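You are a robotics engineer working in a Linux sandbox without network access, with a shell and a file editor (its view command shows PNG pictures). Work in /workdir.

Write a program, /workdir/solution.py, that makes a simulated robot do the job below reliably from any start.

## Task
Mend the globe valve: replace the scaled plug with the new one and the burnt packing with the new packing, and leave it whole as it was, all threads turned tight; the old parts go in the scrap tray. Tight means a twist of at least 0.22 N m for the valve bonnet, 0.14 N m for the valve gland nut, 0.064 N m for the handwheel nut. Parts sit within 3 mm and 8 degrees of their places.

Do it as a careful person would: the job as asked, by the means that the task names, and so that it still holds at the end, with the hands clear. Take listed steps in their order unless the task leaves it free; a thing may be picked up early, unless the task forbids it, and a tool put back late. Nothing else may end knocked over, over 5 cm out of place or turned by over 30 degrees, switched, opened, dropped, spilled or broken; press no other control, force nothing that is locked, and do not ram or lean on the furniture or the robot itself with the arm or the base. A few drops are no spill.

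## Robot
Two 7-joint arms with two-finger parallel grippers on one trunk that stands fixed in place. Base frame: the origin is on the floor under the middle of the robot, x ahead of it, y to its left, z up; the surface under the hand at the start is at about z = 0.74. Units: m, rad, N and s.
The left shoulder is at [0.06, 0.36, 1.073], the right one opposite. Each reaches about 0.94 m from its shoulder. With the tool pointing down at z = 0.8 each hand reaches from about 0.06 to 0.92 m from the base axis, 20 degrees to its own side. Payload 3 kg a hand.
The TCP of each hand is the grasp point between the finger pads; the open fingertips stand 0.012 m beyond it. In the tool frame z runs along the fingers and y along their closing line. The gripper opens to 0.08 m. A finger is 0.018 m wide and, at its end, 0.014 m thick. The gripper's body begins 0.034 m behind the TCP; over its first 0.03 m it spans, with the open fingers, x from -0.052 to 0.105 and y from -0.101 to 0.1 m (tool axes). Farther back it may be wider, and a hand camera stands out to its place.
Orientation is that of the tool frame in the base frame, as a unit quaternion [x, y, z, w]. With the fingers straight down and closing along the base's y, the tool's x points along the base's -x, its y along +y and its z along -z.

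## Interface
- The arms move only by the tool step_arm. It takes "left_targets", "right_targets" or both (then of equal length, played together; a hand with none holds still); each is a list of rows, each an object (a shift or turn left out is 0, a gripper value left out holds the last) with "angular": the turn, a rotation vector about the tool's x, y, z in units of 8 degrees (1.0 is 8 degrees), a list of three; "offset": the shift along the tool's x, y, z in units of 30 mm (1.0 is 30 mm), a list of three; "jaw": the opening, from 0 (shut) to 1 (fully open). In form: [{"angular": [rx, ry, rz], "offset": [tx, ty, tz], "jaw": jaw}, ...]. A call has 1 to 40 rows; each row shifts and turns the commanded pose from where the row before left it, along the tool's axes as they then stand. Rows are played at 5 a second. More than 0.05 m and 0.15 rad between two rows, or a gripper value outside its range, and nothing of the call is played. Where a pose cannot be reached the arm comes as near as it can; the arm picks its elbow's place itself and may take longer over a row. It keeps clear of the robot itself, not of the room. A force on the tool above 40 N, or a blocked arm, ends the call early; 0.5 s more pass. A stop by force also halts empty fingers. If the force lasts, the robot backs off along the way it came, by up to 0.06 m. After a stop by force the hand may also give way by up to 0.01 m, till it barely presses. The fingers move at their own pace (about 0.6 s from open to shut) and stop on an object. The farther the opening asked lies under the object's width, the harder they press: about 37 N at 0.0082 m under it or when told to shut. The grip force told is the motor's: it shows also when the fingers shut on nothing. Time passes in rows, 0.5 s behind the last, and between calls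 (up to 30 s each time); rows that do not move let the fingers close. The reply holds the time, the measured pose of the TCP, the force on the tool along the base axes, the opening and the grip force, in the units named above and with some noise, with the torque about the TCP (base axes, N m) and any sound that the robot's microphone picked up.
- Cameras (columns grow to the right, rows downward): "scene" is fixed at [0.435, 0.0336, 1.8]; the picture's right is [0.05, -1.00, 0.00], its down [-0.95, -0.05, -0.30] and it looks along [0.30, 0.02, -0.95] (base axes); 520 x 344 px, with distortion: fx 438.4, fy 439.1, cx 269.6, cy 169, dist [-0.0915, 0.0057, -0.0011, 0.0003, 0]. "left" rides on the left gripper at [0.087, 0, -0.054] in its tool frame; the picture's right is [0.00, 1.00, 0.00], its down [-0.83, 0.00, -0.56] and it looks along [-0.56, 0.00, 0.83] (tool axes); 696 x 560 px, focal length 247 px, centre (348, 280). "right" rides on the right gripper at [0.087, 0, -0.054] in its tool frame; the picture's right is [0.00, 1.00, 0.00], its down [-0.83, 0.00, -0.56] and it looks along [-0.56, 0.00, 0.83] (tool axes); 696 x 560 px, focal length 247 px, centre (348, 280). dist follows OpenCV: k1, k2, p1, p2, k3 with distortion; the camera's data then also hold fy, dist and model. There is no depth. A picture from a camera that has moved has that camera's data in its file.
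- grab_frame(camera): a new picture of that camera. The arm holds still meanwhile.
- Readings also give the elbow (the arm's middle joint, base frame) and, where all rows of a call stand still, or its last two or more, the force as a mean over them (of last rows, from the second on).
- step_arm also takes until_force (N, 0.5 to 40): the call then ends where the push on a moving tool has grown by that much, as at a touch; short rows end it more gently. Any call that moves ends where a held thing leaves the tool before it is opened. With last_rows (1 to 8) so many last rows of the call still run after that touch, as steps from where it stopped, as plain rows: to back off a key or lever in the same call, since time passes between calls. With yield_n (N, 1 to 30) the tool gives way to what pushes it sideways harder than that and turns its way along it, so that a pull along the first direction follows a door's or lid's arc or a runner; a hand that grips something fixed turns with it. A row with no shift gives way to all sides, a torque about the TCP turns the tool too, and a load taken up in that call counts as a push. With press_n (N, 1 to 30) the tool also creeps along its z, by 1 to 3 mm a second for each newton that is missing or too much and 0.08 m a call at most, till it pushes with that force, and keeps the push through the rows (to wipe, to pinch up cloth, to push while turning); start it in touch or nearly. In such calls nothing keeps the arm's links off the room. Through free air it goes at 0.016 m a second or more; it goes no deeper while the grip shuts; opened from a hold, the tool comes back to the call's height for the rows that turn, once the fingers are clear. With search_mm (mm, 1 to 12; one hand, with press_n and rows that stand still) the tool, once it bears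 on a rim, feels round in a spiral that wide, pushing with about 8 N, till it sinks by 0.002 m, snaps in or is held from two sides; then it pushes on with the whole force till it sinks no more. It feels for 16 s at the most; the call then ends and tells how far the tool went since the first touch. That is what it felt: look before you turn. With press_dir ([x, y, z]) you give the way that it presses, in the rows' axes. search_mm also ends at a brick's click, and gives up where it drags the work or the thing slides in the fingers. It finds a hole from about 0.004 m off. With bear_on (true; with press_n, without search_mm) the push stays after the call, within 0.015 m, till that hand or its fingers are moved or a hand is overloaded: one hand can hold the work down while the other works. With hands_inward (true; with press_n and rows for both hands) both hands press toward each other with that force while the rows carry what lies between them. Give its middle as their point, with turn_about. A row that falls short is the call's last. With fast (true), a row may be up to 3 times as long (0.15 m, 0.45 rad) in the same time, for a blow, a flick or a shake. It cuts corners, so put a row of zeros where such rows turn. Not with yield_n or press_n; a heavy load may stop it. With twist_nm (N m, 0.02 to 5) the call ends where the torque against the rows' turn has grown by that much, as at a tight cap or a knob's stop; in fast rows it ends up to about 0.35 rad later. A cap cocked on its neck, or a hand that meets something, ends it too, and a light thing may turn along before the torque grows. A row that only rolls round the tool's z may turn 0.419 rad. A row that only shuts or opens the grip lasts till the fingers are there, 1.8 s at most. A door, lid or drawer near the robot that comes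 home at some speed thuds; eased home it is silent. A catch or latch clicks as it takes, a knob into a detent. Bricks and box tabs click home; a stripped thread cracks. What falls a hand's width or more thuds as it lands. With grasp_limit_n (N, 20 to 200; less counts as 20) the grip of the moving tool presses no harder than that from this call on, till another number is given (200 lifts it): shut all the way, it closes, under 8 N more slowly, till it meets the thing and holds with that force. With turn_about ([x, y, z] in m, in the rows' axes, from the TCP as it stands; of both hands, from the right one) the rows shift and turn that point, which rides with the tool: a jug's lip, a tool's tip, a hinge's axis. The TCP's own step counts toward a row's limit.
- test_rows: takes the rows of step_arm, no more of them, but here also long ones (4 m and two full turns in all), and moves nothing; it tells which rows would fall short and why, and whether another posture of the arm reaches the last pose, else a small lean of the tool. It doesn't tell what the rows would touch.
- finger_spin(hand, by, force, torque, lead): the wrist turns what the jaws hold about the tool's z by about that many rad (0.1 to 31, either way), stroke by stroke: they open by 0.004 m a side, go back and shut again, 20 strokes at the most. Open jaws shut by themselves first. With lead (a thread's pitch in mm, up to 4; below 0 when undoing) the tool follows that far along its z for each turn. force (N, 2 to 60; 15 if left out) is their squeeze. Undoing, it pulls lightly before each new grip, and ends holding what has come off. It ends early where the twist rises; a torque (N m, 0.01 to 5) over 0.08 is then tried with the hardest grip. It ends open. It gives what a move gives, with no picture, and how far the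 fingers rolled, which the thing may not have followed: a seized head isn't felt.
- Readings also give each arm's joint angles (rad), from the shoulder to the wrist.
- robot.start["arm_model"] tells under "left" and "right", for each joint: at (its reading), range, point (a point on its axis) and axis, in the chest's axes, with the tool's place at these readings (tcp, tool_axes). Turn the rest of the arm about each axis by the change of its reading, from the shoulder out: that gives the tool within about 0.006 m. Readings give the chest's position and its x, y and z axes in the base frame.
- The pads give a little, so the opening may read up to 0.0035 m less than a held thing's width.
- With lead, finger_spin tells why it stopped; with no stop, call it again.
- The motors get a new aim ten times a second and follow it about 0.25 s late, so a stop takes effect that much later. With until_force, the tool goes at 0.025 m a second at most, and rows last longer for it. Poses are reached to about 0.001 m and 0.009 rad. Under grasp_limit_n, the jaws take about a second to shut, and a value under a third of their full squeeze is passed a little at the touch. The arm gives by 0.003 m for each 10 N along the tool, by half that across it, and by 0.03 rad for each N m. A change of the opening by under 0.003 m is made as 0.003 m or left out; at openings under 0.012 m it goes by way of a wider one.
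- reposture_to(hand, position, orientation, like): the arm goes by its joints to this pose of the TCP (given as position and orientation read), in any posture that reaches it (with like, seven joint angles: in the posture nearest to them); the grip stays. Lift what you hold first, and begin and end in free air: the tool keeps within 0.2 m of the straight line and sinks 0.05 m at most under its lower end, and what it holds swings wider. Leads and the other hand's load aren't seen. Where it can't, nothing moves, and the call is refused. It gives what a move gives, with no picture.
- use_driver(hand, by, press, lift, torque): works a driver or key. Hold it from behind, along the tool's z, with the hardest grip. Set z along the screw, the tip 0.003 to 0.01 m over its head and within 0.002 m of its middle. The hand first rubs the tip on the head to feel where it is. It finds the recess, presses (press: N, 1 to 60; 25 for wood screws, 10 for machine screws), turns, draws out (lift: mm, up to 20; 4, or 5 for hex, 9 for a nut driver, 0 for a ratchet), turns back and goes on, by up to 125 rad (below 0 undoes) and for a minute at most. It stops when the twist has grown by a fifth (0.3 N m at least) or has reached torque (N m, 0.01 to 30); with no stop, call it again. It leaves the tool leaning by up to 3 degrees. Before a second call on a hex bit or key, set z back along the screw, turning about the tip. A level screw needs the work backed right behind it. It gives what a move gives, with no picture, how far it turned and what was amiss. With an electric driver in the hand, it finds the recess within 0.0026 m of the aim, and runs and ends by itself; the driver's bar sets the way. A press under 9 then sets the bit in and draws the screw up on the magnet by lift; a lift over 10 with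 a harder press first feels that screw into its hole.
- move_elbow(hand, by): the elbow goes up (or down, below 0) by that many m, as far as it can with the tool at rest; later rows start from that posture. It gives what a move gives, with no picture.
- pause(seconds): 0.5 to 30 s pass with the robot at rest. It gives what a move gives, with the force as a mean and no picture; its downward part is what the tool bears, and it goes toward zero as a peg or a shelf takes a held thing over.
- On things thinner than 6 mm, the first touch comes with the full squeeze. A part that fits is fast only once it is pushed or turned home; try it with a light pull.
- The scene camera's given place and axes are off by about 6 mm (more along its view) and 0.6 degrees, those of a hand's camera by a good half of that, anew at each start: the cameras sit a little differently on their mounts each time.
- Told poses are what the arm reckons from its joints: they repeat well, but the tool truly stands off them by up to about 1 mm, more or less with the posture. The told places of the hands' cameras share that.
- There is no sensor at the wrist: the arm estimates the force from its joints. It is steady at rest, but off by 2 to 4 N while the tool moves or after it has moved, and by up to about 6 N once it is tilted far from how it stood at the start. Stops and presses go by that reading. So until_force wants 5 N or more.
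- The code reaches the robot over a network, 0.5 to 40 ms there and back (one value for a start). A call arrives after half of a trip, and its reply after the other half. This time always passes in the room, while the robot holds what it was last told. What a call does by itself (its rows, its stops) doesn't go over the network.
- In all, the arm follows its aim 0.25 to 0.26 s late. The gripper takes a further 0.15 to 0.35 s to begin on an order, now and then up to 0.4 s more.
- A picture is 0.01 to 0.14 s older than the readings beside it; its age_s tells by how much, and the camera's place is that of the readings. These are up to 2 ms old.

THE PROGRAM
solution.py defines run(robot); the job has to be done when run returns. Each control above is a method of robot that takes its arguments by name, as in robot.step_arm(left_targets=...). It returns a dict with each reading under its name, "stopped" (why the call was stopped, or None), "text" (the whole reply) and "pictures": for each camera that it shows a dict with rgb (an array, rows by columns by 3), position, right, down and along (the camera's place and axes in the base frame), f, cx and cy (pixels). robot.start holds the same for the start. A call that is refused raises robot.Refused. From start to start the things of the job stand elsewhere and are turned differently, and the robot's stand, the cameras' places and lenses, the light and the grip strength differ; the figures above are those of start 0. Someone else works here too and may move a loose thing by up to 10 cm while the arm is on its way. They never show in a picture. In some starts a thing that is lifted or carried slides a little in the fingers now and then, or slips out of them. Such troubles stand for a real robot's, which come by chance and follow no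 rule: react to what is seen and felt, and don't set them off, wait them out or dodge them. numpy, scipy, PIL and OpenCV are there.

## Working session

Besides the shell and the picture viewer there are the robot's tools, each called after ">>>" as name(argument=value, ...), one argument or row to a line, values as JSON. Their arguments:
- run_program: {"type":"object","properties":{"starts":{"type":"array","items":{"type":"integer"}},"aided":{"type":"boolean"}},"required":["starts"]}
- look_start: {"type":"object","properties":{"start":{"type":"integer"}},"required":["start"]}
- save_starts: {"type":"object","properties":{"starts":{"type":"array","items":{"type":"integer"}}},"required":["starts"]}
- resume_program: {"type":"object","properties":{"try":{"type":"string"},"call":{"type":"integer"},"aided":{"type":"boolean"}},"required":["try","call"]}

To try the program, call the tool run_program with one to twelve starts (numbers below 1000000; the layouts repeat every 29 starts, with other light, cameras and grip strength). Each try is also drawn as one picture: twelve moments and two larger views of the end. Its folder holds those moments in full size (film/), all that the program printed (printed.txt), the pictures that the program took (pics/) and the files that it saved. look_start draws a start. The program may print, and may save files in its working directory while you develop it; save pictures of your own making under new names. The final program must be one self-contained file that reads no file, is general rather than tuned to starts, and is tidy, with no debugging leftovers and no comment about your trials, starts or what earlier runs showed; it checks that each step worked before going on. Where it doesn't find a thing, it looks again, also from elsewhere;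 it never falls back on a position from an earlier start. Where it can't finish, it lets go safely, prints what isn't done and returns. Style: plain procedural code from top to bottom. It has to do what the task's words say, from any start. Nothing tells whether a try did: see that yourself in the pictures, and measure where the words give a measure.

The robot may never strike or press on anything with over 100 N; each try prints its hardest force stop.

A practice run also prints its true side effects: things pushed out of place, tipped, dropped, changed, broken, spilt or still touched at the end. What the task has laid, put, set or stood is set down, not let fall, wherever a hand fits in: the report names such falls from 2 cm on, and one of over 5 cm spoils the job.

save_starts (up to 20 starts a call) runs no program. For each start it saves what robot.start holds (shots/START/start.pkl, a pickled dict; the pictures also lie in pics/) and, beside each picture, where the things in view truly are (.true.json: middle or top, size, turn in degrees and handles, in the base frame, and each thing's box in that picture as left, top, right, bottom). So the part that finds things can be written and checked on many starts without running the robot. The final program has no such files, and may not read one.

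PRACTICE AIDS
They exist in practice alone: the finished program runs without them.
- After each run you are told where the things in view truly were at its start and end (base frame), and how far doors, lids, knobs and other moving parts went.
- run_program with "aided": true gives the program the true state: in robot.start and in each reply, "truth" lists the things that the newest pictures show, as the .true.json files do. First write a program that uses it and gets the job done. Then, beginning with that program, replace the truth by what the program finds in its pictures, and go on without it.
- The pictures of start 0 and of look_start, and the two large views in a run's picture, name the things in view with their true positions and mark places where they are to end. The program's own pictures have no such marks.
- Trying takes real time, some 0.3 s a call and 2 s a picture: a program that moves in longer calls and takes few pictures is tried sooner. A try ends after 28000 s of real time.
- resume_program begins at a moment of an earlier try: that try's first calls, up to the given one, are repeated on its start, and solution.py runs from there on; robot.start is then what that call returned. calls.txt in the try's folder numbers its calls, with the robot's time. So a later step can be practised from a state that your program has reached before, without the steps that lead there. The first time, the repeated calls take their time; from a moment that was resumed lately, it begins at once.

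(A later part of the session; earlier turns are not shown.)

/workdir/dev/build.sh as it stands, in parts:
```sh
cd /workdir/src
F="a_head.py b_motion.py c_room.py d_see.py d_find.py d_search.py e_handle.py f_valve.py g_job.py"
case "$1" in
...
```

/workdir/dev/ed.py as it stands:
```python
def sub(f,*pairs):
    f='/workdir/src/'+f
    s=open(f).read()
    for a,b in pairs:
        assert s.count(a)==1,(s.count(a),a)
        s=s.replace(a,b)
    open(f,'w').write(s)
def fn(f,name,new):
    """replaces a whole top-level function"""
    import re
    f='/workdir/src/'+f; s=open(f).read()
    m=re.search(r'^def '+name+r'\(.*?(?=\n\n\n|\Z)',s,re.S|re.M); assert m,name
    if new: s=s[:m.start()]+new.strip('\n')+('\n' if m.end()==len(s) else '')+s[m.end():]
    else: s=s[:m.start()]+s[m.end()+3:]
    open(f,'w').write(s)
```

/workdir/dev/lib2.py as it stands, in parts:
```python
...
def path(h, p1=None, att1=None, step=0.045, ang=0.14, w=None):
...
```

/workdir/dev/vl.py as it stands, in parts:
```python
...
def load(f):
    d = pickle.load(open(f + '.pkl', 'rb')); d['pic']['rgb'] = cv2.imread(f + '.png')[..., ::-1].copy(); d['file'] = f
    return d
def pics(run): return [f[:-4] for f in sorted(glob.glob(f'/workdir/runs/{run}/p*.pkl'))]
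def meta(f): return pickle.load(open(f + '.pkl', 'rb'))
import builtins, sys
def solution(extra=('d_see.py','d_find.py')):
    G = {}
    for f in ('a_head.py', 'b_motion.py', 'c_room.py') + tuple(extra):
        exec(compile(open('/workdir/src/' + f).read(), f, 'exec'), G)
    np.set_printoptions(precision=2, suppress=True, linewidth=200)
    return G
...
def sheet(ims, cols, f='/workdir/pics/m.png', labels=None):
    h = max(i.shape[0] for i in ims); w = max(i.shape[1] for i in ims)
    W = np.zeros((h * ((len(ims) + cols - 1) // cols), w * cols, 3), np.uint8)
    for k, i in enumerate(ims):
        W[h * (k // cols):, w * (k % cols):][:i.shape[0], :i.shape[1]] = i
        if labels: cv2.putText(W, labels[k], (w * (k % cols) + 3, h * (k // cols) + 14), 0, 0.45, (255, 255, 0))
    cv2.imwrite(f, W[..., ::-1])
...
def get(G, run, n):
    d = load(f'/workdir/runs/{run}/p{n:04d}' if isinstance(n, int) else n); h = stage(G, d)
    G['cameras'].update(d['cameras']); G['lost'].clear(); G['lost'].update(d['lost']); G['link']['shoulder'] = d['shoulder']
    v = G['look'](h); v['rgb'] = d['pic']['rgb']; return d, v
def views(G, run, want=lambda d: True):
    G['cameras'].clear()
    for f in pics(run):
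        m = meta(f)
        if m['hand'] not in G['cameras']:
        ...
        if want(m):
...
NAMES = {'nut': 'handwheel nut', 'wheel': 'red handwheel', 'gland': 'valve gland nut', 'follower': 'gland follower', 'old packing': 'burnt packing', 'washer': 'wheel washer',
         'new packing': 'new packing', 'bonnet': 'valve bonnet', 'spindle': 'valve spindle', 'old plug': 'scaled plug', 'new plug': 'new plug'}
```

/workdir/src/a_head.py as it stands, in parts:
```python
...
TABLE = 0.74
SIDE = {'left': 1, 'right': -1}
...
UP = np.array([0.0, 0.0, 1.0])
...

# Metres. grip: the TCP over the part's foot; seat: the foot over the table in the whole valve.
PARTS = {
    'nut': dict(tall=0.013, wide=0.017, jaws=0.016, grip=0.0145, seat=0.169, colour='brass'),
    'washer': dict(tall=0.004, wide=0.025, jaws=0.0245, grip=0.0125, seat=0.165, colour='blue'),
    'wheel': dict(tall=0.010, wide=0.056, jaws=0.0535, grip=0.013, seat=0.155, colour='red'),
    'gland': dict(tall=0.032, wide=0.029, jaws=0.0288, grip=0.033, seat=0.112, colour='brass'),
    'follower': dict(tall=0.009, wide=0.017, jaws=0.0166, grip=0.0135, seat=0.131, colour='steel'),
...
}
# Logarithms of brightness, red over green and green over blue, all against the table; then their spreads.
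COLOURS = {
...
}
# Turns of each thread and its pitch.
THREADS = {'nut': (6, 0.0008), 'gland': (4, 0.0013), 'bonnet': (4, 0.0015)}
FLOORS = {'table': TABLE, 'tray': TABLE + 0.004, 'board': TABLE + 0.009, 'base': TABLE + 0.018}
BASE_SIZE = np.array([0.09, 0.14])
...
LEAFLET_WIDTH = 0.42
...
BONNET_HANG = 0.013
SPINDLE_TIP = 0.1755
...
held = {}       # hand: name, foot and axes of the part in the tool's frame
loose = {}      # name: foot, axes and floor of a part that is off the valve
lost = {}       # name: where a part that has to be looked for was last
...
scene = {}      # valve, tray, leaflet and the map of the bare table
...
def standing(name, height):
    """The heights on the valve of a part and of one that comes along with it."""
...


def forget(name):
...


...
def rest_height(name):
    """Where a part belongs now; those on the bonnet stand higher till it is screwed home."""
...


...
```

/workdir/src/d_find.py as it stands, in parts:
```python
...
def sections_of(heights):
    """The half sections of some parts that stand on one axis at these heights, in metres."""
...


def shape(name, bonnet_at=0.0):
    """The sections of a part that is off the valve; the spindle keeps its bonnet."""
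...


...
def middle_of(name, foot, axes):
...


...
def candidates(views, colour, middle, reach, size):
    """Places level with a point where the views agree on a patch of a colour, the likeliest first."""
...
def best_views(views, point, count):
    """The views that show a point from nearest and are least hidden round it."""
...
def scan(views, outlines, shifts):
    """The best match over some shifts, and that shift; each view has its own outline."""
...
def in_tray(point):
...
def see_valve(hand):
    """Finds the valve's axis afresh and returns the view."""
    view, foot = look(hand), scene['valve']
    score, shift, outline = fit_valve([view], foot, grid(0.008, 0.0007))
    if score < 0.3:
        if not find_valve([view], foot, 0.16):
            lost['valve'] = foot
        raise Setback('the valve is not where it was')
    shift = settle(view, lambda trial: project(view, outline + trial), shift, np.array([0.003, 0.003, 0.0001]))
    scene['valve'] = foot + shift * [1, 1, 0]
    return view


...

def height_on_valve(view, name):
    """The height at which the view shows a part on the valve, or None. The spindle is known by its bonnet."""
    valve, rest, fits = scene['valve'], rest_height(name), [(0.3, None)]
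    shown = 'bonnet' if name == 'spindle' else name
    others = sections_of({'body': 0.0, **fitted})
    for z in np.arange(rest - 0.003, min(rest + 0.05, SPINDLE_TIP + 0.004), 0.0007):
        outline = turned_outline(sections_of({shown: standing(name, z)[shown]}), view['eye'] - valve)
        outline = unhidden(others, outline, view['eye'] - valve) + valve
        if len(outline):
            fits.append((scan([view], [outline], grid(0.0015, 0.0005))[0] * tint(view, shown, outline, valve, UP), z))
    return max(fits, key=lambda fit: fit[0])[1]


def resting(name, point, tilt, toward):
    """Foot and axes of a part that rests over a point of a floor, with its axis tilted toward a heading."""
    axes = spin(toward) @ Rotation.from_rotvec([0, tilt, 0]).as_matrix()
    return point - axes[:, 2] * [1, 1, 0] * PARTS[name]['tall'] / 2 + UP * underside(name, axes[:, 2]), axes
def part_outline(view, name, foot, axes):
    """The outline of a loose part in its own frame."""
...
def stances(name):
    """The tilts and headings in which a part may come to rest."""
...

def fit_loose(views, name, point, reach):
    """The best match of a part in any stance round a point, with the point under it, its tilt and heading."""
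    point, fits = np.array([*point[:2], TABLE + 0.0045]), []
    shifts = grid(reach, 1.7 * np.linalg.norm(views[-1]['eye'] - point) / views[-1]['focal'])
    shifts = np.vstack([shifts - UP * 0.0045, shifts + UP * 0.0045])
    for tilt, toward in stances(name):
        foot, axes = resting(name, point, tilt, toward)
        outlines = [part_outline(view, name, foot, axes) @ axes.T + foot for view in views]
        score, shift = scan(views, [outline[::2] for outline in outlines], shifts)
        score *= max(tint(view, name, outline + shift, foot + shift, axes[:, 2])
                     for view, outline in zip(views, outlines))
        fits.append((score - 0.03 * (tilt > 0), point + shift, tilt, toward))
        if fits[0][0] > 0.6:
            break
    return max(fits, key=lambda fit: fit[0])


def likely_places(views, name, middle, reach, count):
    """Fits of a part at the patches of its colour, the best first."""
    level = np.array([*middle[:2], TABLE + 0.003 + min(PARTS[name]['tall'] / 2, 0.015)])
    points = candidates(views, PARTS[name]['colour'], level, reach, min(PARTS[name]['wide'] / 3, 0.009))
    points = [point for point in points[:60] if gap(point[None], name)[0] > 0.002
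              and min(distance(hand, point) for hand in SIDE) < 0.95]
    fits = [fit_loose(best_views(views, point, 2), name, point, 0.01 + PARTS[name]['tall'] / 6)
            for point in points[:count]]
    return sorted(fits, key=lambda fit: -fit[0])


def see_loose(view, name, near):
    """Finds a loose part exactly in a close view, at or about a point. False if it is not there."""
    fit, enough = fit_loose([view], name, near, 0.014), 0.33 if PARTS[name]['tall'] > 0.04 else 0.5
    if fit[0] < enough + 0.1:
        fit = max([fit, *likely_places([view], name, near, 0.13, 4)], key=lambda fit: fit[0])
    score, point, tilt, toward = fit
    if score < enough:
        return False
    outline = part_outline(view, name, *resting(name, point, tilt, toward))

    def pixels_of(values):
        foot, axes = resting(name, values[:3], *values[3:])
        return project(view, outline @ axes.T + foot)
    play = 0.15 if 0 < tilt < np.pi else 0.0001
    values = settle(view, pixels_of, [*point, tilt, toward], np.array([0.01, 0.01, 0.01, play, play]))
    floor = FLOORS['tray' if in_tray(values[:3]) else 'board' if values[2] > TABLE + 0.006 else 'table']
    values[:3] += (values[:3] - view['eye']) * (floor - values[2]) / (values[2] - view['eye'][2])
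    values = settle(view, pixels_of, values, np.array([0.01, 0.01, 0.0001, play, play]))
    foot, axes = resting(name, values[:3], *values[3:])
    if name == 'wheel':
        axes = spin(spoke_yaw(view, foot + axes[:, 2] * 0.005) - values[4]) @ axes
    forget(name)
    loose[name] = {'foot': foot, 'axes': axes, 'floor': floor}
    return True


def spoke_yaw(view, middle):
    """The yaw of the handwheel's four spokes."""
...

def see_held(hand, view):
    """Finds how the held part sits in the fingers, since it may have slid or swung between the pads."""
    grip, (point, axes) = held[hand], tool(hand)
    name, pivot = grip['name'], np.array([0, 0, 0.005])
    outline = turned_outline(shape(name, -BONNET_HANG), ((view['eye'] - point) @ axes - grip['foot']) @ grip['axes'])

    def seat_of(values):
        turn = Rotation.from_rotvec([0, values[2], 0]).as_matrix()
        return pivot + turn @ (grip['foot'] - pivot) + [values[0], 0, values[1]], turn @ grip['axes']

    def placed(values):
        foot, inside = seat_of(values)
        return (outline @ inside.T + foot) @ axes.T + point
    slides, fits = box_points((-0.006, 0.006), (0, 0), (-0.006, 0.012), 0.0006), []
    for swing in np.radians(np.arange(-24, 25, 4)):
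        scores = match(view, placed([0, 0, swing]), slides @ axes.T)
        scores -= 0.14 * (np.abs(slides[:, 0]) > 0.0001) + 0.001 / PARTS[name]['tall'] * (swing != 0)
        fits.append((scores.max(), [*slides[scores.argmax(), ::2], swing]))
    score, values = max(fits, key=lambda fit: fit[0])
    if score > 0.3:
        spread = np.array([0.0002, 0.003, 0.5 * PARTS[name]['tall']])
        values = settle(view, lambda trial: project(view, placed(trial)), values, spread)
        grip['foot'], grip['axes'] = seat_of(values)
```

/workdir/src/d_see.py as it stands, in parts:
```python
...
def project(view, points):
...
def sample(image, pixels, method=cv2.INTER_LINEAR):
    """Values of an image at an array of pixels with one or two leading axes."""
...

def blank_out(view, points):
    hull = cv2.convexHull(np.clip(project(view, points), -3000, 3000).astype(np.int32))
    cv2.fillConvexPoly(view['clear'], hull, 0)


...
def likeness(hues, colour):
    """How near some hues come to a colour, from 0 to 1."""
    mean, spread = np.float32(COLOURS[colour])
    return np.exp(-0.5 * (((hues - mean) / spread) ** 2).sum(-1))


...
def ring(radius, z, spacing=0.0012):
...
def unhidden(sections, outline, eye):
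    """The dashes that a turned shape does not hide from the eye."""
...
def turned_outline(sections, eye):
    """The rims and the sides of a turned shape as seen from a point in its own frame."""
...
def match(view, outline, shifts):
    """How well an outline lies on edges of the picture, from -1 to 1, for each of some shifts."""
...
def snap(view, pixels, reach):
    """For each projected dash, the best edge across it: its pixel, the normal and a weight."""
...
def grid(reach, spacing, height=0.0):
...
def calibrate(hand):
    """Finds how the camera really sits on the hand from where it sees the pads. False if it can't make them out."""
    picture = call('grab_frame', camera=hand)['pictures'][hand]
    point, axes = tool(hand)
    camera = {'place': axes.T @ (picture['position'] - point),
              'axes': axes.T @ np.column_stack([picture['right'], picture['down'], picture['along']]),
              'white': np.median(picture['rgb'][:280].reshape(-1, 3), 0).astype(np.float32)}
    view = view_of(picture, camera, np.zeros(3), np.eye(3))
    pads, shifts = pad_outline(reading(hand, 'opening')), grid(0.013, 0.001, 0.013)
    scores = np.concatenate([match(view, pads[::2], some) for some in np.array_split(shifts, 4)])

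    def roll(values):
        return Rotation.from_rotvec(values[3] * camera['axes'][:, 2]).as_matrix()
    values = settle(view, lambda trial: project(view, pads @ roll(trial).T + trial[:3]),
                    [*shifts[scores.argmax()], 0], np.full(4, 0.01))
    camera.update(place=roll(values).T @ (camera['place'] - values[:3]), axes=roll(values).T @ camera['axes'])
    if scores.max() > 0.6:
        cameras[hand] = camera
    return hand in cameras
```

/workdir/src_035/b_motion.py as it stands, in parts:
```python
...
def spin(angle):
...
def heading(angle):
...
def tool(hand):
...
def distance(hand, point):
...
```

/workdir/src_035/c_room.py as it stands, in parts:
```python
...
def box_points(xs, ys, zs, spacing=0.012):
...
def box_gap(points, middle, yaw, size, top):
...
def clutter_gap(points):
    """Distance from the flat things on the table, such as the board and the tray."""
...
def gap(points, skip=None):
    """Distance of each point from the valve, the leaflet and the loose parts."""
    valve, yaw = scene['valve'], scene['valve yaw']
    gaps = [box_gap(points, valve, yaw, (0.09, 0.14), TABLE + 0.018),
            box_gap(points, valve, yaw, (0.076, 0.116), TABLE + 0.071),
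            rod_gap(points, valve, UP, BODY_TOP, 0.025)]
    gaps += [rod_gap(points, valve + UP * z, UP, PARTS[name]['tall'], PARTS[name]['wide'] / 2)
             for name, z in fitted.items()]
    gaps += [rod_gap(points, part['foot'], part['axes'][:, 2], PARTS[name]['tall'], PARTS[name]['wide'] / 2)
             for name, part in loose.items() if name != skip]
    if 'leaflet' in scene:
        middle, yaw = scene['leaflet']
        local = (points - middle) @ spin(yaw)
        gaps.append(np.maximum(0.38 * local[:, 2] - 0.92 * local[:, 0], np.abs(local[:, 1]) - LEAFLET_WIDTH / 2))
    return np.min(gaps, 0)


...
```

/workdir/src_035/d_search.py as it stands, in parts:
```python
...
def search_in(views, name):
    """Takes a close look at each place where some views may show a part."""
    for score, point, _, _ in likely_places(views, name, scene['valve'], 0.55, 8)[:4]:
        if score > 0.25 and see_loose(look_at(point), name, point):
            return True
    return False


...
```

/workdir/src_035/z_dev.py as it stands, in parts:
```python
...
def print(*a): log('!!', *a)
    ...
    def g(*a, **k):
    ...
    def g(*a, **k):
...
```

```bash
cd /workdir; python - <<'E'
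import sys; sys.path.insert(0,'dev')
from ed import *
import re
s=open('src/a_head.py').read()
a=s.index("# Logarithms of brightness"); b=s.index("# Turns of each thread")
s=s[:a]+'''# Logarithms of brightness, red over green and green over blue, all against the table; their spreads; and the mean
# likeness to that colour over a part in plain view.
COLOURS = {
    'table': ((-0.1, 0, 0), (0.35, 0.06, 0.08), 0.5),
    'yellow': ((0.1, 0.23, 1.09), (0.6, 0.12, 0.3), 0.5),
    'brass': ((-0.2, 0.24, 0.68), (0.7, 0.1, 0.22), 0.5),
    'copper': ((-0.6, 0.41, 0.52), (0.6, 0.12, 0.2), 0.4),
    'red': ((-0.8, 0.96, 0.07), (0.7, 0.3, 0.2), 0.3),
    'blue': ((-0.5, -0.42, -0.34), (0.6, 0.2, 0.2), 0.3),
    'burnt': ((-1.2, 0.12, 0.14), (0.45, 0.12, 0.17), 0.25),
    'scale': ((-0.7, 0.0, 0.2), (0.5, 0.08, 0.12), 0.4),
    'white': ((0.5, 0.03, 0.06), (0.28, 0.06, 0.09), 0.18),
    'steel': ((-0.1, 0.01, 0.02), (0.45, 0.06, 0.1), 0.3),
}
'''+s[b:]
open('src/a_head.py','w').write(s)
sub('d_see.py',("    mean, spread = np.float32(COLOURS[colour])","    mean, spread = np.float32(COLOURS[colour][:2])"))
fn('d_find.py','tint','''
def tint(view, name, foot, axes):
    """How well a loose part's colour fills its silhouette and ends there, from 0 to 1. Steel is like the table."""
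    inside, colour = np.zeros(view['clear'].shape, np.uint8), PARTS[name]['colour']
    for section in shape(name):
        rims = [project(view, ring(radius, z, 0.004)[:, 0] @ axes.T + foot) for radius, z in section]
        for pair in zip(rims, rims[1:]):
            cv2.fillConvexPoly(inside, cv2.convexHull(np.vstack(pair).clip(-3000, 3000).round().astype(np.int32)), 1)
    outside = cv2.dilate(inside, np.ones((11, 11))) - cv2.dilate(inside, np.ones((5, 5)))
    regions = [view['hues'][region * view['clear'] > 0] for region in (inside, outside)]
    within, beyond = (likeness(hues, colour).sum() / max(len(hues), 9) for hues in regions)
    return np.clip((within - beyond * (colour != 'steel')) / COLOURS[colour][2], 0, 1)
''')
fn('d_find.py','fit_loose','''
def fit_loose(views, name, point, reach):
    """Fits of a part in each stance round a point, the best first: score, the point under it, tilt and heading."""
    point, fits = np.array([*point[:2], floor_under(point, 0.0) + 0.0045]), []
    shifts = grid(reach, 1.7 * np.linalg.norm(views[-1]['eye'] - point) / views[-1]['focal'])
    shifts = np.vstack([shifts - UP * 0.0045, shifts + UP * 0.0045])
    for tilt, toward in stances(name):
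        foot, axes = resting(name, point, tilt, toward)
        outlines = [part_outline(view, name, foot, axes)[::2] @ axes.T + foot for view in views]
        score, shift = scan(views, outlines, shifts)
        score *= max(tint(view, name, foot + shift, axes) for view in views)
        fits.append((score, point + shift, tilt, toward))
        if fits[0][0] > 0.68:
            break
    return sorted(fits, key=lambda fit: -fit[0])


def floor_under(point, z):
    """The height of what a part rests on that is seen over a point at about a height."""
    if in_tray(point):
        return FLOORS['tray']
    if (np.abs((point - scene['valve']) @ spin(scene['valve yaw']))[:2] < BASE_SIZE / 2).all():
        return FLOORS['base']
    return FLOORS['board' if z > TABLE + 0.006 and clutter_gap(point[None])[0] < 0.01 else 'table']


def refine(view, name, fit):
    """Makes a fit exact and puts it on a floor."""
    _, point, tilt, toward = fit
    outline = part_outline(view, name, *resting(name, point, tilt, toward))

    def placed(values):
        foot, axes = resting(name, values[:3], *values[3:])
        return outline @ axes.T + foot
    play = 0.15 if 0 < tilt < np.pi else 0.0001
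    values = settle(view, placed, [*point, tilt, toward], np.array([0.01, 0.01, 0.01, play, play]))
    floor = floor_under(values[:3], values[2])
    values[:3] += (values[:3] - view['eye']) * (floor - values[2]) / (values[2] - view['eye'][2])
    values = settle(view, placed, values, np.array([0.01, 0.01, 0.0001, play, play]))
    score = match(view, placed(values), np.zeros((1, 3)))[0] * tint(view, name, *resting(name, values[:3], *values[3:]))
    return score, np.array([*values[:2], floor]), *values[3:]
''')
fn('d_find.py','likely_places','''
def likely_places(views, name, middle, reach, count):
    """For each patch of a part's colour its fits there, the best patch first."""
    level = np.array([*middle[:2], TABLE + 0.003 + min(PARTS[name]['tall'] / 2, 0.015)])
    points = candidates(views, PARTS[name]['colour'], level, reach, min(PARTS[name]['wide'] / 3, 0.009))
    points = [point for point in points[:60] if gap(point[None] + UP * 0.014, name)[0] > 0.002
              and min(distance(hand, point) for hand in SIDE) < 0.95]
    places = [fit_loose(best_views(views, point, 2), name, point, 0.01 + PARTS[name]['tall'] / 6)
              for point in points[:count]]
    return sorted(places, key=lambda fits: -fits[0][0])
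''')
fn('d_find.py','see_loose','''
def see_loose(view, name, near):
    """Finds a loose part exactly in a close view, at or about a point. False if it is not there."""
    enough = 0.52 if name == 'follower' else 0.33 if PARTS[name]['tall'] > 0.04 else 0.42
    fits = [refine(view, name, fit) for fit in fit_loose([view], name, near, 0.014)[:4]]
    if max(fit[0] for fit in fits) < enough + 0.1:
        fits += [refine(view, name, fit) for some in likely_places([view], name, near, 0.13, 4)[:2] for fit in some[:4]]
    score, point, tilt, toward = max(fits, key=lambda fit: fit[0] + 0.03 * (fit[2] < 0.1))
    if score < enough:
        return False
    foot, axes = resting(name, point, tilt, toward)
    if name == 'wheel':
        axes = spin(spoke_yaw(view, foot + axes[:, 2] * 0.005) - toward) @ axes
    forget(name)
    loose[name] = {'foot': foot, 'axes': axes, 'floor': point[2]}
    return True
''')
fn('d_see.py','settle','''
def settle(view, outline_of, guess, spread):
    """Adjusts some values, each free by about its spread, till the outline lies on the edges."""
    values = guess = np.array(guess, float)
    for reach in (3.5, 2.5, 1.75, 1.75):
        target, normal, weight = snap(view, project(view, outline_of(values)), reach)

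        def errors(trial):
            misses = ((project(view, outline_of(trial).mean(1)) - target) * normal).sum(1)
            return np.append(weight * misses / (1 + misses ** 2) ** 0.25, 2 * (trial - guess) / spread)
        values = least_squares(errors, values, x_scale=spread, max_nfev=8).x
    return values
''')
sub('d_see.py',("lambda trial: project(view, pads @ roll(trial).T + trial[:3]),\n                    [*shifts[scores.argmax()], 0], np.full(4, 0.01))","lambda trial: pads @ roll(trial).T + trial[:3], [*shifts[scores.argmax()], 0],\n                    np.full(4, 0.01))"))
sub('d_find.py',("lambda trial: project(view, outline + trial)","lambda trial: outline + trial"))
sub('d_search.py',("""    for score, point, _, _ in likely_places(views, name, scene['valve'], 0.55, 8)[:4]:
        if score > 0.25 and""","""    for (score, point, _, _), *_ in likely_places(views, name, scene['valve'], 0.55, 8)[:4]:
        if score > 0.15 and"""))
sub('c_room.py',("box_gap(points, valve, yaw, (0.09, 0.14), TABLE + 0.018)","box_gap(points, valve, yaw, BASE_SIZE, FLOORS['base'])"))
E
cat >> dev/vl.py <<'E'
def bare(G, run):
    import os
    G['scene']['bare'] = pickle.load(open(f'/workdir/runs/{run}/state2.pkl', 'rb'))['scene']['bare']
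E
cat > dev/t9.py <<'E'
# see_loose on positives and negatives
import sys,time; sys.path.insert(0,'/workdir/dev')
import vl, numpy as np, cv2, glob, pickle
G=vl.solution(); globals().update({k:v for k,v in G.items() if not k.startswith('__')})
S=[]; _r=G['refine']
def ref(*a): r=_r(*a); S.append(r); return r
G['refine']=ref
rng=np.random.default_rng(0); pos={}; neg={}; T=time.time()
for run in sys.argv[2:]:
  for f in vl.pics(run):
    m=vl.meta(f)
    if not any(t in m['tag'] for t in ('pick_up','look_at')) and not m['tag'].endswith('set_down'): continue
    d,v=vl.get(G,run,f); vl.bare(G,run); ahead=v['eye']+v['axes'][:,2]*(v['eye'][2]-TABLE)/-v['axes'][2,2]
    for name in PARTS:
        t=d['known'].get(vl.NAMES[name])
        if not t or name in ('bonnet','washer') or any(g['name']==name for g in held.values()): continue
        c=np.array(t['centre']); keep=dict(loose); S.clear()
        vis=sample(v['clear'],project(v,c+grid(0.008,0.004))).mean()
        if c[2]<0.79 and np.linalg.norm((c-scene['valve'])[:2])>0.02 and np.linalg.norm(c-v['eye'])<0.22 and vis>0.8:
            if not 10<t['tilt']<170 and rng.random()>0.3: continue
            ok=see_loose(v,name,c+rng.normal(0,0.01,3)); s=max(x[0] for x in S)
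            e=np.linalg.norm(middle_of(name,loose[name]['foot'],loose[name]['axes'])-c)*1000 if ok else -1
            ti=np.degrees(np.arccos(loose[name]['axes'][2,2])) if ok else -1
            pos.setdefault((name,10<t['tilt']<170),[]).append((s,e))
            if not ok or e>2.5 or abs(np.sin(np.radians(ti))-np.sin(np.radians(t['tilt'])))>0.1: print('POS',f[14:],name,ok,'%.2f err %.1f tilt %.0f/%d'%(s,e,ti,t['tilt']))
        elif (np.linalg.norm((c-ahead)[:2])>0.2 or c[2]>0.82) and rng.random()<float(sys.argv[1]):
            loose.pop(name,None); ok=see_loose(v,name,ahead); b=max(S,key=lambda x:x[0]); neg.setdefault(name,[]).append(b[0])
            if ok: print('NEG',f[14:],name,'%.2f'%b[0],b[1],project(v,b[1]),'%.0f'%np.degrees(b[2]))
        loose.clear(); loose.update(keep)
for k,a in pos.items(): a=np.array(a); print(k,len(a),'score min %.2f med %.2f'%(a[:,0].min(),np.median(a[:,0])),'err max %.1f'%a[:,1].max())
for k,a in neg.items(): print('neg',k,len(a),np.sort(a)[-3:])
print(time.time()-T)
E
(timeout 560 python dev/t9.py 0.25 035_start12 035_start20 > /tmp/a.txt 2>&1 &) ; timeout 560 python dev/t9.py 0.25 035_start18 035_start24; sleep 5; cat /tmp/a.txt
```

```text
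POS 035_start18/p0051 new packing True 0.53 err 7.5 tilt 87/180
NEG 035_start18/p0334 nut 0.43 [0.86 0.3  0.74] [337.55 295.84] 92
NEG 035_start24/p0147 new plug 0.34 [0.61 0.01 0.74] [439.96 340.12] 90
NEG 035_start24/p0215 old packing 0.44 [0.8  0.06 0.74] [339.28 268.33] 70
NEG 035_start24/p0215 new packing 0.49 [0.88 0.11 0.74] [341.68 325.79] 90
POS 035_start24/p0225 wheel True 0.66 err 3.1 tilt 0/0
NEG 035_start24/p0309 new packing 0.43 [ 0.79 -0.01  0.74] [283.68 237.48] 0
POS 035_start24/p0343 wheel True 0.63 err 3.0 tilt 0/0
NEG 035_start24/p0353 new packing 0.65 [0.95 0.23 0.74] [509.72 307.6 ] 103
POS 035_start24/p0353 new plug True 0.78 err 2.7 tilt 79/79
POS 035_start24/p0370 spindle True 0.72 err 3.0 tilt 0/0
NEG 035_start24/p0430 follower 0.79 [0.57 0.09 0.74] [344.91 291.81] 0
('new packing', False) 5 score min 0.53 med 0.75 err max 7.5
('nut', False) 6 score min 0.78 med 0.88 err max 1.2
('gland', False) 4 score min 0.86 med 0.90 err max 1.1
('spindle', False) 3 score min 0.66 med 0.72 err max 3.0
('old packing', False) 4 score min 0.87 med 0.88 err max 1.3
('new plug', False) 2 score min 0.73 med 0.76 err max 1.4
('wheel', False) 6 score min 0.63 med 0.83 err max 3.1
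('follower', False) 2 score min 0.66 med 0.68 err max 1.3
('new plug', True) 5 score min 0.41 med 0.52 err max 2.7
('old plug', False) 5 score min 0.69 med 0.72 err max 0.6
neg gland 4 [0.22 0.26 0.35]
neg spindle 8 [0.05 0.07 0.15]
neg wheel 6 [0. 0. 0.]
neg old packing 11 [0.23 0.27 0.44]
neg nut 7 [0.38 0.41 0.43]
neg new packing 11 [0.43 0.49 0.65]
neg new plug 6 [0.05 0.22 0.34]
neg follower 3 [0.39 0.49 0.79]
neg old plug 6 [0.04 0.05 0.09]
148.57407593727112
NEG 035_start12/p0267 old packing 0.42 [ 0.8  -0.05  0.74] [338.17 266.34] 68
NEG 035_start12/p0376 new packing 0.43 [ 0.53 -0.11  0.74] [423.06 273.76] -0
NEG 035_start12/p0489 new packing 0.45 [ 0.53 -0.11  0.74] [237.53 230.23] -0
NEG 035_start12/p0512 new plug 0.40 [ 0.62 -0.16  0.74] [328.75 329.68] 88
POS 035_start20/p0589 nut True 0.56 err 4.2 tilt 99/0
('new packing', True) 6 score min 0.53 med 0.56 err max 1.4
('nut', False) 8 score min 0.56 med 0.87 err max 4.2
('follower', False) 6 score min 0.65 med 0.75 err max 2.1
('gland', False) 2 score min 0.82 med 0.87 err max 0.4
('old plug', False) 2 score min 0.70 med 0.71 err max 0.6
('new plug', False) 1 score min 0.74 med 0.74 err max 0.8
('wheel', False) 4 score min 0.80 med 0.85 err max 1.2
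('spindle', False) 4 score min 0.67 med 0.68 err max 0.7
neg gland 12 [0.25 0.27 0.28]
neg spindle 8 [0.06 0.08 0.11]
neg nut 6 [0.32 0.33 0.4 ]
neg wheel 6 [0. 0. 0.]
neg new packing 8 [0.18 0.43 0.45]
neg new plug 9 [0.25 0.28 0.4 ]
neg old packing 10 [0.31 0.34 0.42]
neg old plug 4 [0.05 0.06 0.19]
neg follower 4 [0.18 0.23 0.52]
153.41844701766968
```

```bash
cd /workdir; cat > dev/crop.py <<'E'
# crop.py run/pNNNN:u:v ...
import sys; sys.path.insert(0,'/workdir/dev')
import vl, cv2, numpy as np
ims=[];lab=[]
for a in sys.argv[2:]:
    f,u,v=a.split(':'); u,v=int(u),int(v); r=int(sys.argv[1])
    im=cv2.copyMakeBorder(cv2.imread(f'/workdir/runs/{f}.png'),r,r,r,r,0)[v:v+2*r,u:u+2*r,::-1]
    ims.append(cv2.resize(im,(300,300),interpolation=cv2.INTER_CUBIC)[::-1,::-1].copy()); lab.append(f[4:])
vl.sheet(ims,min(5,len(ims)),labels=lab)
E
python - <<'E'
import sys; sys.path.insert(0,'/workdir/dev')
import vl,numpy as np
G=vl.solution()
for r,n,name in (('035_start18',51,'new packing'),('035_start20',589,'nut'),('035_start24',430,'follower')):
    d,v=vl.get(G,r,n); t=d['known'][vl.NAMES[name]]; print(t, G['project'](v,np.array(t['centre'])), v['eye'])
E
python dev/crop.py 45 035_start18/p0334:337:295 035_start24/p0147:440:340 035_start24/p0215:339:268 035_start24/p0215:341:325 035_start24/p0309:283:237 035_start24/p0353:509:307 035_start24/p0430:344:291 035_start12/p0376:423:273 035_start12/p0512:328:329 035_start12/p0267:338:266
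```

```text
{'name': 'new packing', 'centre': [0.84, 0.29, 0.745], 'size': [0.017, 0.017, 0.011], 'yaw': 157.0, 'tilt': 180, 'foot_top_z': [0.74, 0.751]} [320.58 318.53] [0.72 0.32 0.87]
{'name': 'handwheel nut', 'centre': [0.553, 0.007, 0.746], 'size': [0.017, 0.017, 0.013], 'yaw': -8.0, 'tilt': 0, 'foot_top_z': [0.74, 0.753]} [349.64 290.1 ] [ 0.49 -0.05  0.86]
{'name': 'gland follower', 'centre': [0.595, -0.16, 0.744], 'size': [0.017, 0.017, 0.009], 'yaw': 178.0, 'tilt': 0, 'foot_top_z': [0.74, 0.749]} [-422.47 -135.24] [0.5  0.03 0.86]
```

View /workdir/pics/m.png

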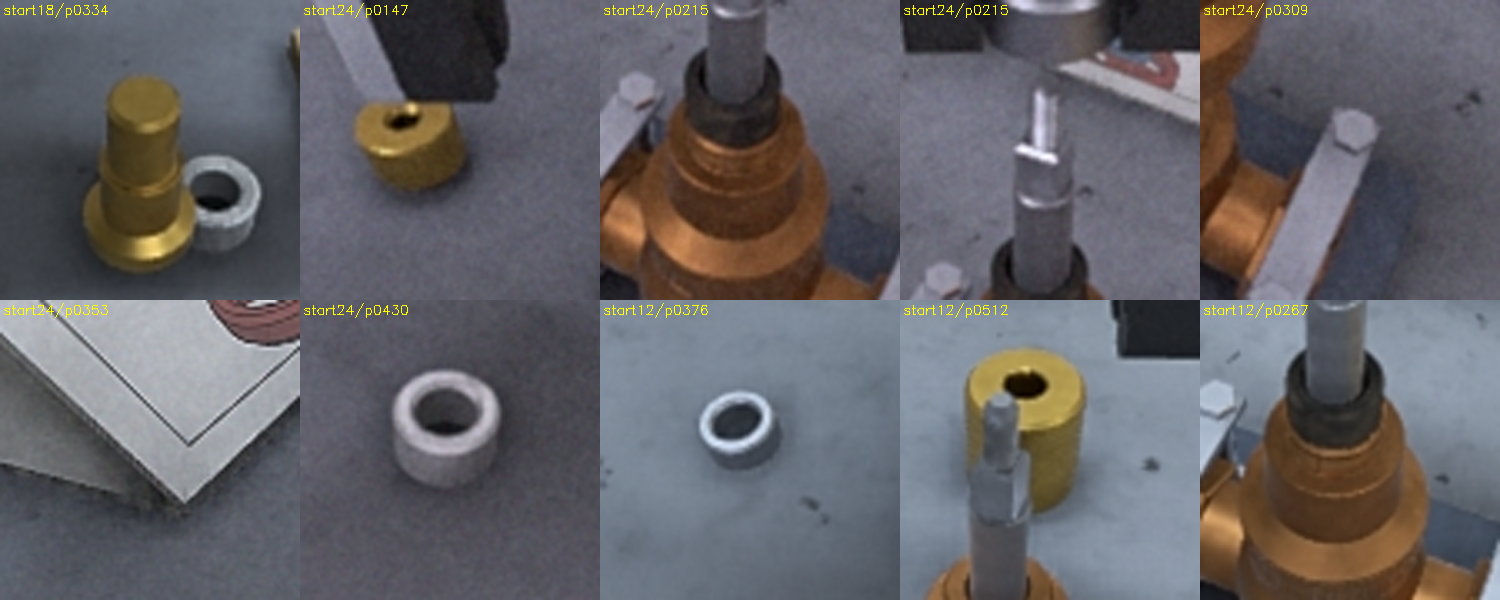

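```bash
cd /workdir; python - <<'E'
import sys; sys.path.insert(0,'dev')
from ed import *
fn('d_find.py','tint','''
def silhouette(view, sections, foot, axes):
    """The pixels that a turned shape covers."""
    covered = np.zeros(view['clear'].shape, np.uint8)
    for section in sections:
        rims = [project(view, ring(radius, z, 0.004)[:, 0] @ axes.T + foot) for radius, z in section]
        for pair in zip(rims, rims[1:]):
            cv2.fillConvexPoly(covered, hull(np.vstack(pair)), 1)
    return covered


def unexplained(view, name):
    """A view without the things that might be mistaken for a part."""
    view, valve = {**view, 'clear': view['clear'].copy()}, scene['valve']
    solids = [(shape(other), part['foot'], part['axes']) for other, part in loose.items() if other != name]
    for solid in [(sections_of({'body': 0.0, **fitted}), valve, np.eye(3)), *solids]:
        view['clear'] *= 1 - silhouette(view, *solid)
    for side in (-1, 1):
        clamp = box_points((-0.032, 0.032), (0.038 * side, 0.05 * side), (0.06, 0.071))
        blank_out(view, valve + clamp @ spin(scene['valve yaw']).T)
    if 'leaflet' in scene:
        middle, yaw = scene['leaflet']
        wedge = [(x, side * (LEAFLET_WIDTH / 2 + 0.01), z) for x, z in ((0, 0), (0.12, 0.3), (0.16, 0)) for side in (-1, 1)]
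        blank_out(view, middle + np.array(wedge) @ spin(yaw).T)
    return view


def tint(view, name, foot, axes):
    """How well a loose part's colour fills its silhouette and ends there, from 0 to 1. Steel is like the table."""
    inside, colour = silhouette(view, shape(name), foot, axes), PARTS[name]['colour']
    outside = cv2.dilate(inside, np.ones((11, 11))) - cv2.dilate(inside, np.ones((5, 5)))
    regions = [view['hues'][region * view['clear'] > 0] for region in (inside, outside)]
    within, beyond = (likeness(hues, colour).sum() / max(len(hues), 9) for hues in regions)
    return np.clip((within - beyond * (colour != 'steel')) / COLOURS[colour][2], 0, 1)
''')
fn('d_see.py','blank_out','''
def hull(pixels):
    return cv2.convexHull(pixels.clip(-3000, 3000).round().astype(np.int32))


def blank_out(view, points):
    points = points[(points - view['eye']) @ view['axes'][:, 2] > 0.01]
    if len(points):
        cv2.fillConvexPoly(view['clear'], hull(project(view, points)), 0)
''')
sub('d_find.py',
("""        wedge = [(x, side * (LEAFLET_WIDTH / 2 + 0.01), z) for x, z in ((0, 0), (0.12, 0.3), (0.16, 0)) for side in (-1, 1)]
        blank_out(view, middle + np.array(wedge) @ spin(yaw).T)
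""","""        wedge = box_points((0, 0.16), (-LEAFLET_WIDTH / 2 - 0.01, LEAFLET_WIDTH / 2 + 0.01), (0, 0.1), 0.02)
        blank_out(view, middle + wedge[wedge[:, 0] >= 0.4 * wedge[:, 2]] @ spin(yaw).T)
"""),
("""    fits = [refine(view, name, fit) for fit in fit_loose([view], name, near, 0.014)[:4]]
    if max(fit[0] for fit in fits) < enough + 0.1:
""","""    view = unexplained(view, name)
    fits = [refine(view, name, fit) for fit in fit_loose([view], name, near, 0.014)[:4]]
    if max(fit[0] for fit in fits) < 0.65:
"""))
sub('d_search.py',("""    for (score, point, _, _), *_ in likely_places(views, name, scene['valve'], 0.55, 8)[:4]:""",
"""    views = [unexplained(view, name) for view in views]
    for (score, point, _, _), *_ in likely_places(views, name, scene['valve'], 0.55, 8)[:4]:"""))
fn('d_find.py','height_on_valve','''
def height_on_valve(view, name):
    """The height at which the view shows a part on the valve, or None. The spindle is known by its bonnet."""
    valve, rest, fits = scene['valve'], rest_height(name), [(0.3, None)]
    shown = 'bonnet' if name == 'spindle' else name
    others = sections_of({'body': 0.0, **fitted})
    for z in np.arange(rest - 0.003, min(rest + 0.05, SPINDLE_TIP + 0.004), 0.0005):
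        outline = turned_outline(sections_of({shown: standing(name, z)[shown]}), view['eye'] - valve)
        outline = unhidden(others, outline, view['eye'] - valve)
        if len(outline):
            within = sample(view['hues'], project(view, valve + outline.mean(1) * [0.85, 0.85, 1]))
            coloured = min(likeness(within, PARTS[shown]['colour']).mean() / 0.25, 1)
            across = np.outer(np.linspace(-0.001, 0.001, 5), view['axes'][:, 0])
            fits.append((scan([view], [outline + valve], across)[0] * coloured, z))
    return max(fits, key=lambda fit: fit[0])[1]
''')
fn('d_find.py','see_held','''
def see_held(hand, view):
    """Corrects how the held part sits in the fingers, if the view shows that it has slid or swung between the pads."""
    grip, (point, axes) = held[hand], tool(hand)
    name, pivot = grip['name'], np.array([0, 0, 0.005])
    outline = turned_outline(shape(name, -BONNET_HANG), ((view['eye'] - point) @ axes - grip['foot']) @ grip['axes'])
    slides, fits = box_points((-0.008, 0.008), (0, 0), (-0.003, 0.02), 0.0005), []
    for angle in np.radians(np.arange(-24, 25, 3)):
        turn = Rotation.from_rotvec([0, angle, 0]).as_matrix()
        foot, inside = pivot + turn @ (grip['foot'] - pivot), turn @ grip['axes']
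        scores = match(view, (outline @ inside.T + foot) @ axes.T + point, slides @ axes.T)
        scores -= 0.2 * (np.abs(slides[:, 0]) > 0.0002) + 0.12 * (angle != 0) + 8 * np.abs(slides[:, 2])
        fits.append((scores.max(), foot + slides[scores.argmax()], inside))
    score, foot, inside = max(fits, key=lambda fit: fit[0])
    if score > 0.25:
        grip.update(foot=foot, axes=inside)
''')
E
cat > dev/t10.py <<'E'
# see_held and height_on_valve on stored pictures
import sys,time; sys.path.insert(0,'/workdir/dev')
import vl, numpy as np, cv2, glob, pickle
G=vl.solution(); globals().update({k:v for k,v in G.items() if not k.startswith('__')})
H={};V={};SC=[]
_s=G['scan']
def sc(*a): r=_s(*a); SC.append(r[0]); return r
G['scan']=sc
for run in sys.argv[1:]:
  for f in vl.pics(run):
    m=vl.meta(f); h=m['hand']
    if h in m['held']:
        d,v=vl.get(G,run,f); g=held[h]; f0,a0=g['foot'].copy(),g['axes'].copy(); see_held(h,v)
        H.setdefault(g['name'],[]).append('%.1f/%.1f/%.0f'%(*(1000*(g['foot']-f0))[::2],np.degrees(np.arccos(min(1,a0[:,2]@g['axes'][:,2])))))
    if 'search_on_valve' in m['tag']:
        d,v=vl.get(G,run,f); G['look']=lambda h,L=G['look']: v
        try: see_valve(h)
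        except Setback: print('valve',f)
        G['look']=look
        for name in list(lost):
            SC.clear(); z=height_on_valve(v,name); t=d['known'][vl.NAMES[name]]
            V.setdefault(name,[]).append(('%.1f'%(1000*(z+TABLE-t['foot_top_z'][0])) if z else 'None')+'(%.2f)'%max(SC))
for D in (H,V):
    for k,a in D.items(): print(k,' '.join(x for x in a if not x.startswith('0.0/0.0/0')))
    print()
E
python dev/t10.py 035_start1 035_start12 035_start18 035_start20 035_start24 035_start25
```

```text
nut 0.0/1.0/0 0.0/0.5/0 0.0/-0.5/0 0.0/-0.5/0 0.0/0.5/0
wheel 0.0/0.5/0 0.0/0.5/0 0.0/-0.5/0 0.0/-0.5/0 0.0/0.5/0 0.0/0.5/0
gland 0.0/1.0/0 0.0/0.5/0 0.0/0.5/0 0.0/1.0/0 0.0/1.0/0 0.0/0.5/0 0.0/0.5/0
follower 0.0/1.0/0 0.0/-1.0/0 0.0/-0.5/0 0.0/-1.0/0 0.0/-1.0/0 0.0/-0.5/0 0.0/-0.5/0 0.0/-0.5/0
old packing 0.0/0.5/0 0.0/0.5/0 0.0/-0.5/0 0.0/0.5/0
spindle 0.0/1.5/0 0.0/0.5/0 0.0/0.5/0 0.0/0.5/0 0.0/1.0/0 0.0/0.5/0 0.0/-0.5/0 0.0/0.5/0 0.0/0.5/0
old plug 0.0/-0.5/0 0.0/-1.0/0 0.0/-0.5/0 0.0/-0.5/0
new plug 0.0/1.0/0 0.0/2.0/0 0.0/-0.5/0 0.0/-0.5/0 0.0/0.5/0
new packing 0.0/-1.0/0 0.0/-0.5/0 0.0/3.0/0 0.0/0.5/0

new plug -0.5(0.83) -0.5(0.77) -1.5(0.75) -1.0(0.78) -1.5(0.80) -0.5(0.83)
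spindle 1.0(0.63) 0.0(0.63) 0.0(0.56) 0.0(0.59) 0.5(0.63)
new packing -1.0(0.74) -0.5(0.67) -0.5(0.68) 0.0(0.72) -0.5(0.75)
follower -0.5(0.62) 0.0(0.64) -0.5(0.54) -0.5(0.63)
gland 0.0(0.80) -3.5(0.76) 0.5(0.78) 0.5(0.79) 0.5(0.79) 0.0(0.79)
wheel 0.0(0.81) 0.0(0.81) 0.0(0.79) 0.0(0.82)
washer -1.0(0.83) 0.0(0.83) 0.0(0.81) 0.5(0.82)
nut -0.5(0.80) 0.0(0.79) -0.5(0.81) -0.5(0.81)
```

```bash
cd /workdir; (timeout 560 python dev/t9.py 0.25 035_start12 035_start20 > /tmp/a.txt 2>&1 &) ; timeout 560 python dev/t9.py 0.25 035_start18 035_start24 | grep -v "False) [0-9]"; sleep 25; grep -v "False) [0-9]" /tmp/a.txt
```

```text
POS 035_start18/p0051 new packing True 0.53 err 7.6 tilt 87/180
NEG 035_start18/p0423 nut 0.49 [ 0.79 -0.36  0.74] [371.2  303.21] 92
POS 035_start24/p0225 wheel True 0.66 err 3.1 tilt 0/0
POS 035_start24/p0343 wheel True 0.63 err 3.0 tilt 0/0
POS 035_start24/p0353 new plug True 0.78 err 2.7 tilt 79/79
POS 035_start24/p0370 spindle True 0.72 err 3.0 tilt 0/0
('new plug', True) 5 score min 0.41 med 0.52 err max 2.7
neg gland 4 [0.05 0.22 0.35]
neg spindle 8 [0.04 0.05 0.05]
neg wheel 6 [0. 0. 0.]
neg old packing 11 [0.38 0.41 0.41]
neg nut 7 [0.19 0.29 0.49]
neg new packing 11 [0.05 0.07 0.23]
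neg new plug 6 [0.04 0.05 0.05]
neg follower 3 [0.25 0.39 0.51]
neg old plug 6 [0.04 0.05 0.08]
157.58933877944946
NEG 035_start12/p0543 old packing 0.42 [0.66 0.14 0.75] [222.47  -4.7 ] 74
('new packing', True) 6 score min 0.53 med 0.56 err max 1.4
neg gland 12 [0.25 0.26 0.27]
neg spindle 8 [0.06 0.07 0.11]
neg nut 6 [0.18 0.32 0.4 ]
neg wheel 6 [0.   0.   0.01]
neg new packing 8 [0.09 0.18 0.19]
neg new plug 9 [0.08 0.1  0.15]
neg old packing 10 [0.34 0.4  0.42]
neg old plug 4 [0.03 0.04 0.05]
neg follower 4 [0.19 0.23 0.49]
175.86361980438232
```

```bash
cd /workdir; python dev/crop.py 30 035_start18/p0051:320:318 035_start18/p0423:371:303; grep -n "@H gland" runs/035_*/log.txt; grep -n -B12 -A3 "has moved" runs/035_start1/log.txt | cut -c1-150 | grep "@\|!!\|>"; grep -n "@L new packing\|@P new packing" runs/035_start1/log.txt
```

```text
runs/035_start1/log.txt:566:@H gland -0.2 None -0.2
runs/035_start20/log.txt:179:@H gland 6.1 None 1.1
runs/035_start20/log.txt:607:@H gland 1.9 None 1.9
runs/035_start24/log.txt:186:@H gland 5.4 None 0.4
runs/035_start24/log.txt:603:@H gland 0.5 None 0.5
runs/035_start25/log.txt:625:@H gland 1.9 None 1.9
396-@V 0.56 [ 0.6356 -0.0185] [0.6 0.5]
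397-@H spindle 1.9 None 1.9
399-> fetch new packing t=505
402- > pick_up left new packing 0.013019972290902793 0.0 t=510
406-@L new packing True [0.0, 0.88] err=[-0.8 -0.7  0.5] tilt=0/0 0.74
409:!! Setback while trying to fit the new packing: the new packing has moved.
410-> make_safe t=514
412- > release_wheel t=516
39:@P new packing [(0.77, 0.648, 0.368, 0), (0.35, 0.916, -0.265, 90), (0.31, 0.876, -0.253, 90), (0.28, 0.794, 0.011, 90)]
44:@L new packing True [0.82] err=[-0.2  0.7  0.5] tilt=0/0 0.74
406:@L new packing True [0.0, 0.88] err=[-0.8 -0.7  0.5] tilt=0/0 0.74
418:@L new packing True [0.83] err=[-0.7  0.   0.5] tilt=0/0 0.74
```

View /workdir/pics/m.png

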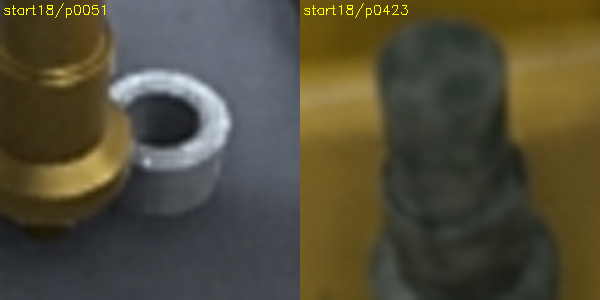

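```bash
cd /workdir; python - <<'E'
import sys; sys.path.insert(0,'dev')
from ed import *
sub('d_find.py',
("""    shift = settle(view, lambda trial: outline + trial, shift, np.array([0.003, 0.003, 0.0001]))
    scene['valve'] = foot + shift * [1, 1, 0]
""","""    if not lost.keys() & PARTS.keys():
        shift = settle(view, lambda trial: outline + trial, shift, np.array([0.003, 0.003, 0.0001]))
        scene['valve'] = foot + shift * [1, 1, 0]
"""),
('''"""Finds the valve's axis afresh and returns the view."""
    view, foot''','''"""Finds the valve's axis afresh, unless it is open what sits on it, and returns the view."""
    view, foot'''),
("""    enough = 0.52 if name == 'follower' else 0.33 if PARTS[name]['tall'] > 0.04 else 0.42
""",""),
("    if score < enough:\n","    if score < PARTS[name]['least']:\n"))
s=open('src/a_head.py').read()
import re
for n,l in {'nut':.5,'washer':.4,'wheel':.35,'gland':.42,'follower':.52,'old packing':.48,'new packing':.38,'bonnet':.3,'spindle':.3,'old plug':.28,'new plug':.28}.items():
    s,k=re.subn(r"(    '%s': dict\(.*)\),"%n,r"\1, least=%g),"%l,s); assert k==1
s=s.replace("# Metres. grip: the TCP over the part's foot; seat: the foot over the table in the whole valve.","# Metres. grip: the TCP over the part's foot; seat: the foot over the table in the whole valve.\n# least: the score at which a fit in a picture counts as that part.")
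open('src/a_head.py','w').write(s)
E
python dev/t10.py 035_start1 035_start12 035_start18 035_start20 035_start24 035_start25 | tail -9; sed -n 40,75p runs/035_start12/log.txt | grep "@\|!!"; grep -n "new packing" runs/035_start12/log.txt | tail -12 | cut -c1-200
```

```text
new plug 3.0(0.83) 0.5(0.77) -1.5(0.74) 2.0(0.79) 0.5(0.80) 0.5(0.83)
spindle 1.5(0.63) 1.0(0.63) 1.0(0.56) 0.5(0.60) 1.0(0.63)
new packing -1.0(0.74) -0.5(0.67) -0.5(0.69) 0.0(0.72) 0.0(0.75)
follower 0.0(0.61) 0.5(0.64) 0.0(0.54) -0.5(0.63)
gland -0.5(0.80) -0.5(0.78) -0.5(0.77) -0.5(0.79) -0.5(0.78) -0.5(0.79)
wheel -0.5(0.80) 1.5(0.81) 0.5(0.79) 0.5(0.82)
washer -1.0(0.83) 0.0(0.83) 0.0(0.81) 0.0(0.83)
nut 0.0(0.80) 0.5(0.79) 0.0(0.81) -1.0(0.81)

@L new packing False [0.49, 0.49, 0.12]
@L new packing False [0.17, 0.21]
@L new packing False [0.25, 0.26, 0.47, 0.05, 0.09]
@L new packing False [0.3, 0.04, 0.22, 0.29, 0.28]
582:> search new packing t=678
586:@L new packing True [0.62] err=[  80.1 -131.     9.1] tilt=96/90 0.749
587:> fetch new packing t=682
588: < Setback fetch there is no way to take hold of the new packing
589:!! Setback while trying to fit the new packing: there is no way to take hold of the new packing.
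593:> search new packing t=684
597:@L new packing True [0.63] err=[  92.3 -134.1    0.2] tilt=97/90 0.74
598:> fetch new packing t=687
599: < Setback fetch there is no way to take hold of the new packing
600:!! Setback while trying to fit the new packing: there is no way to take hold of the new packing.
601:!! Not done: fit the new packing; fit the gland follower; tighten the gland nut and, through it, the bonnet; line up the spindle; fit the handwheel; fit the washer; tighten the handwheel nut.
608:END new packing [0.884, 0.23, 0.749] 89.0 90
```

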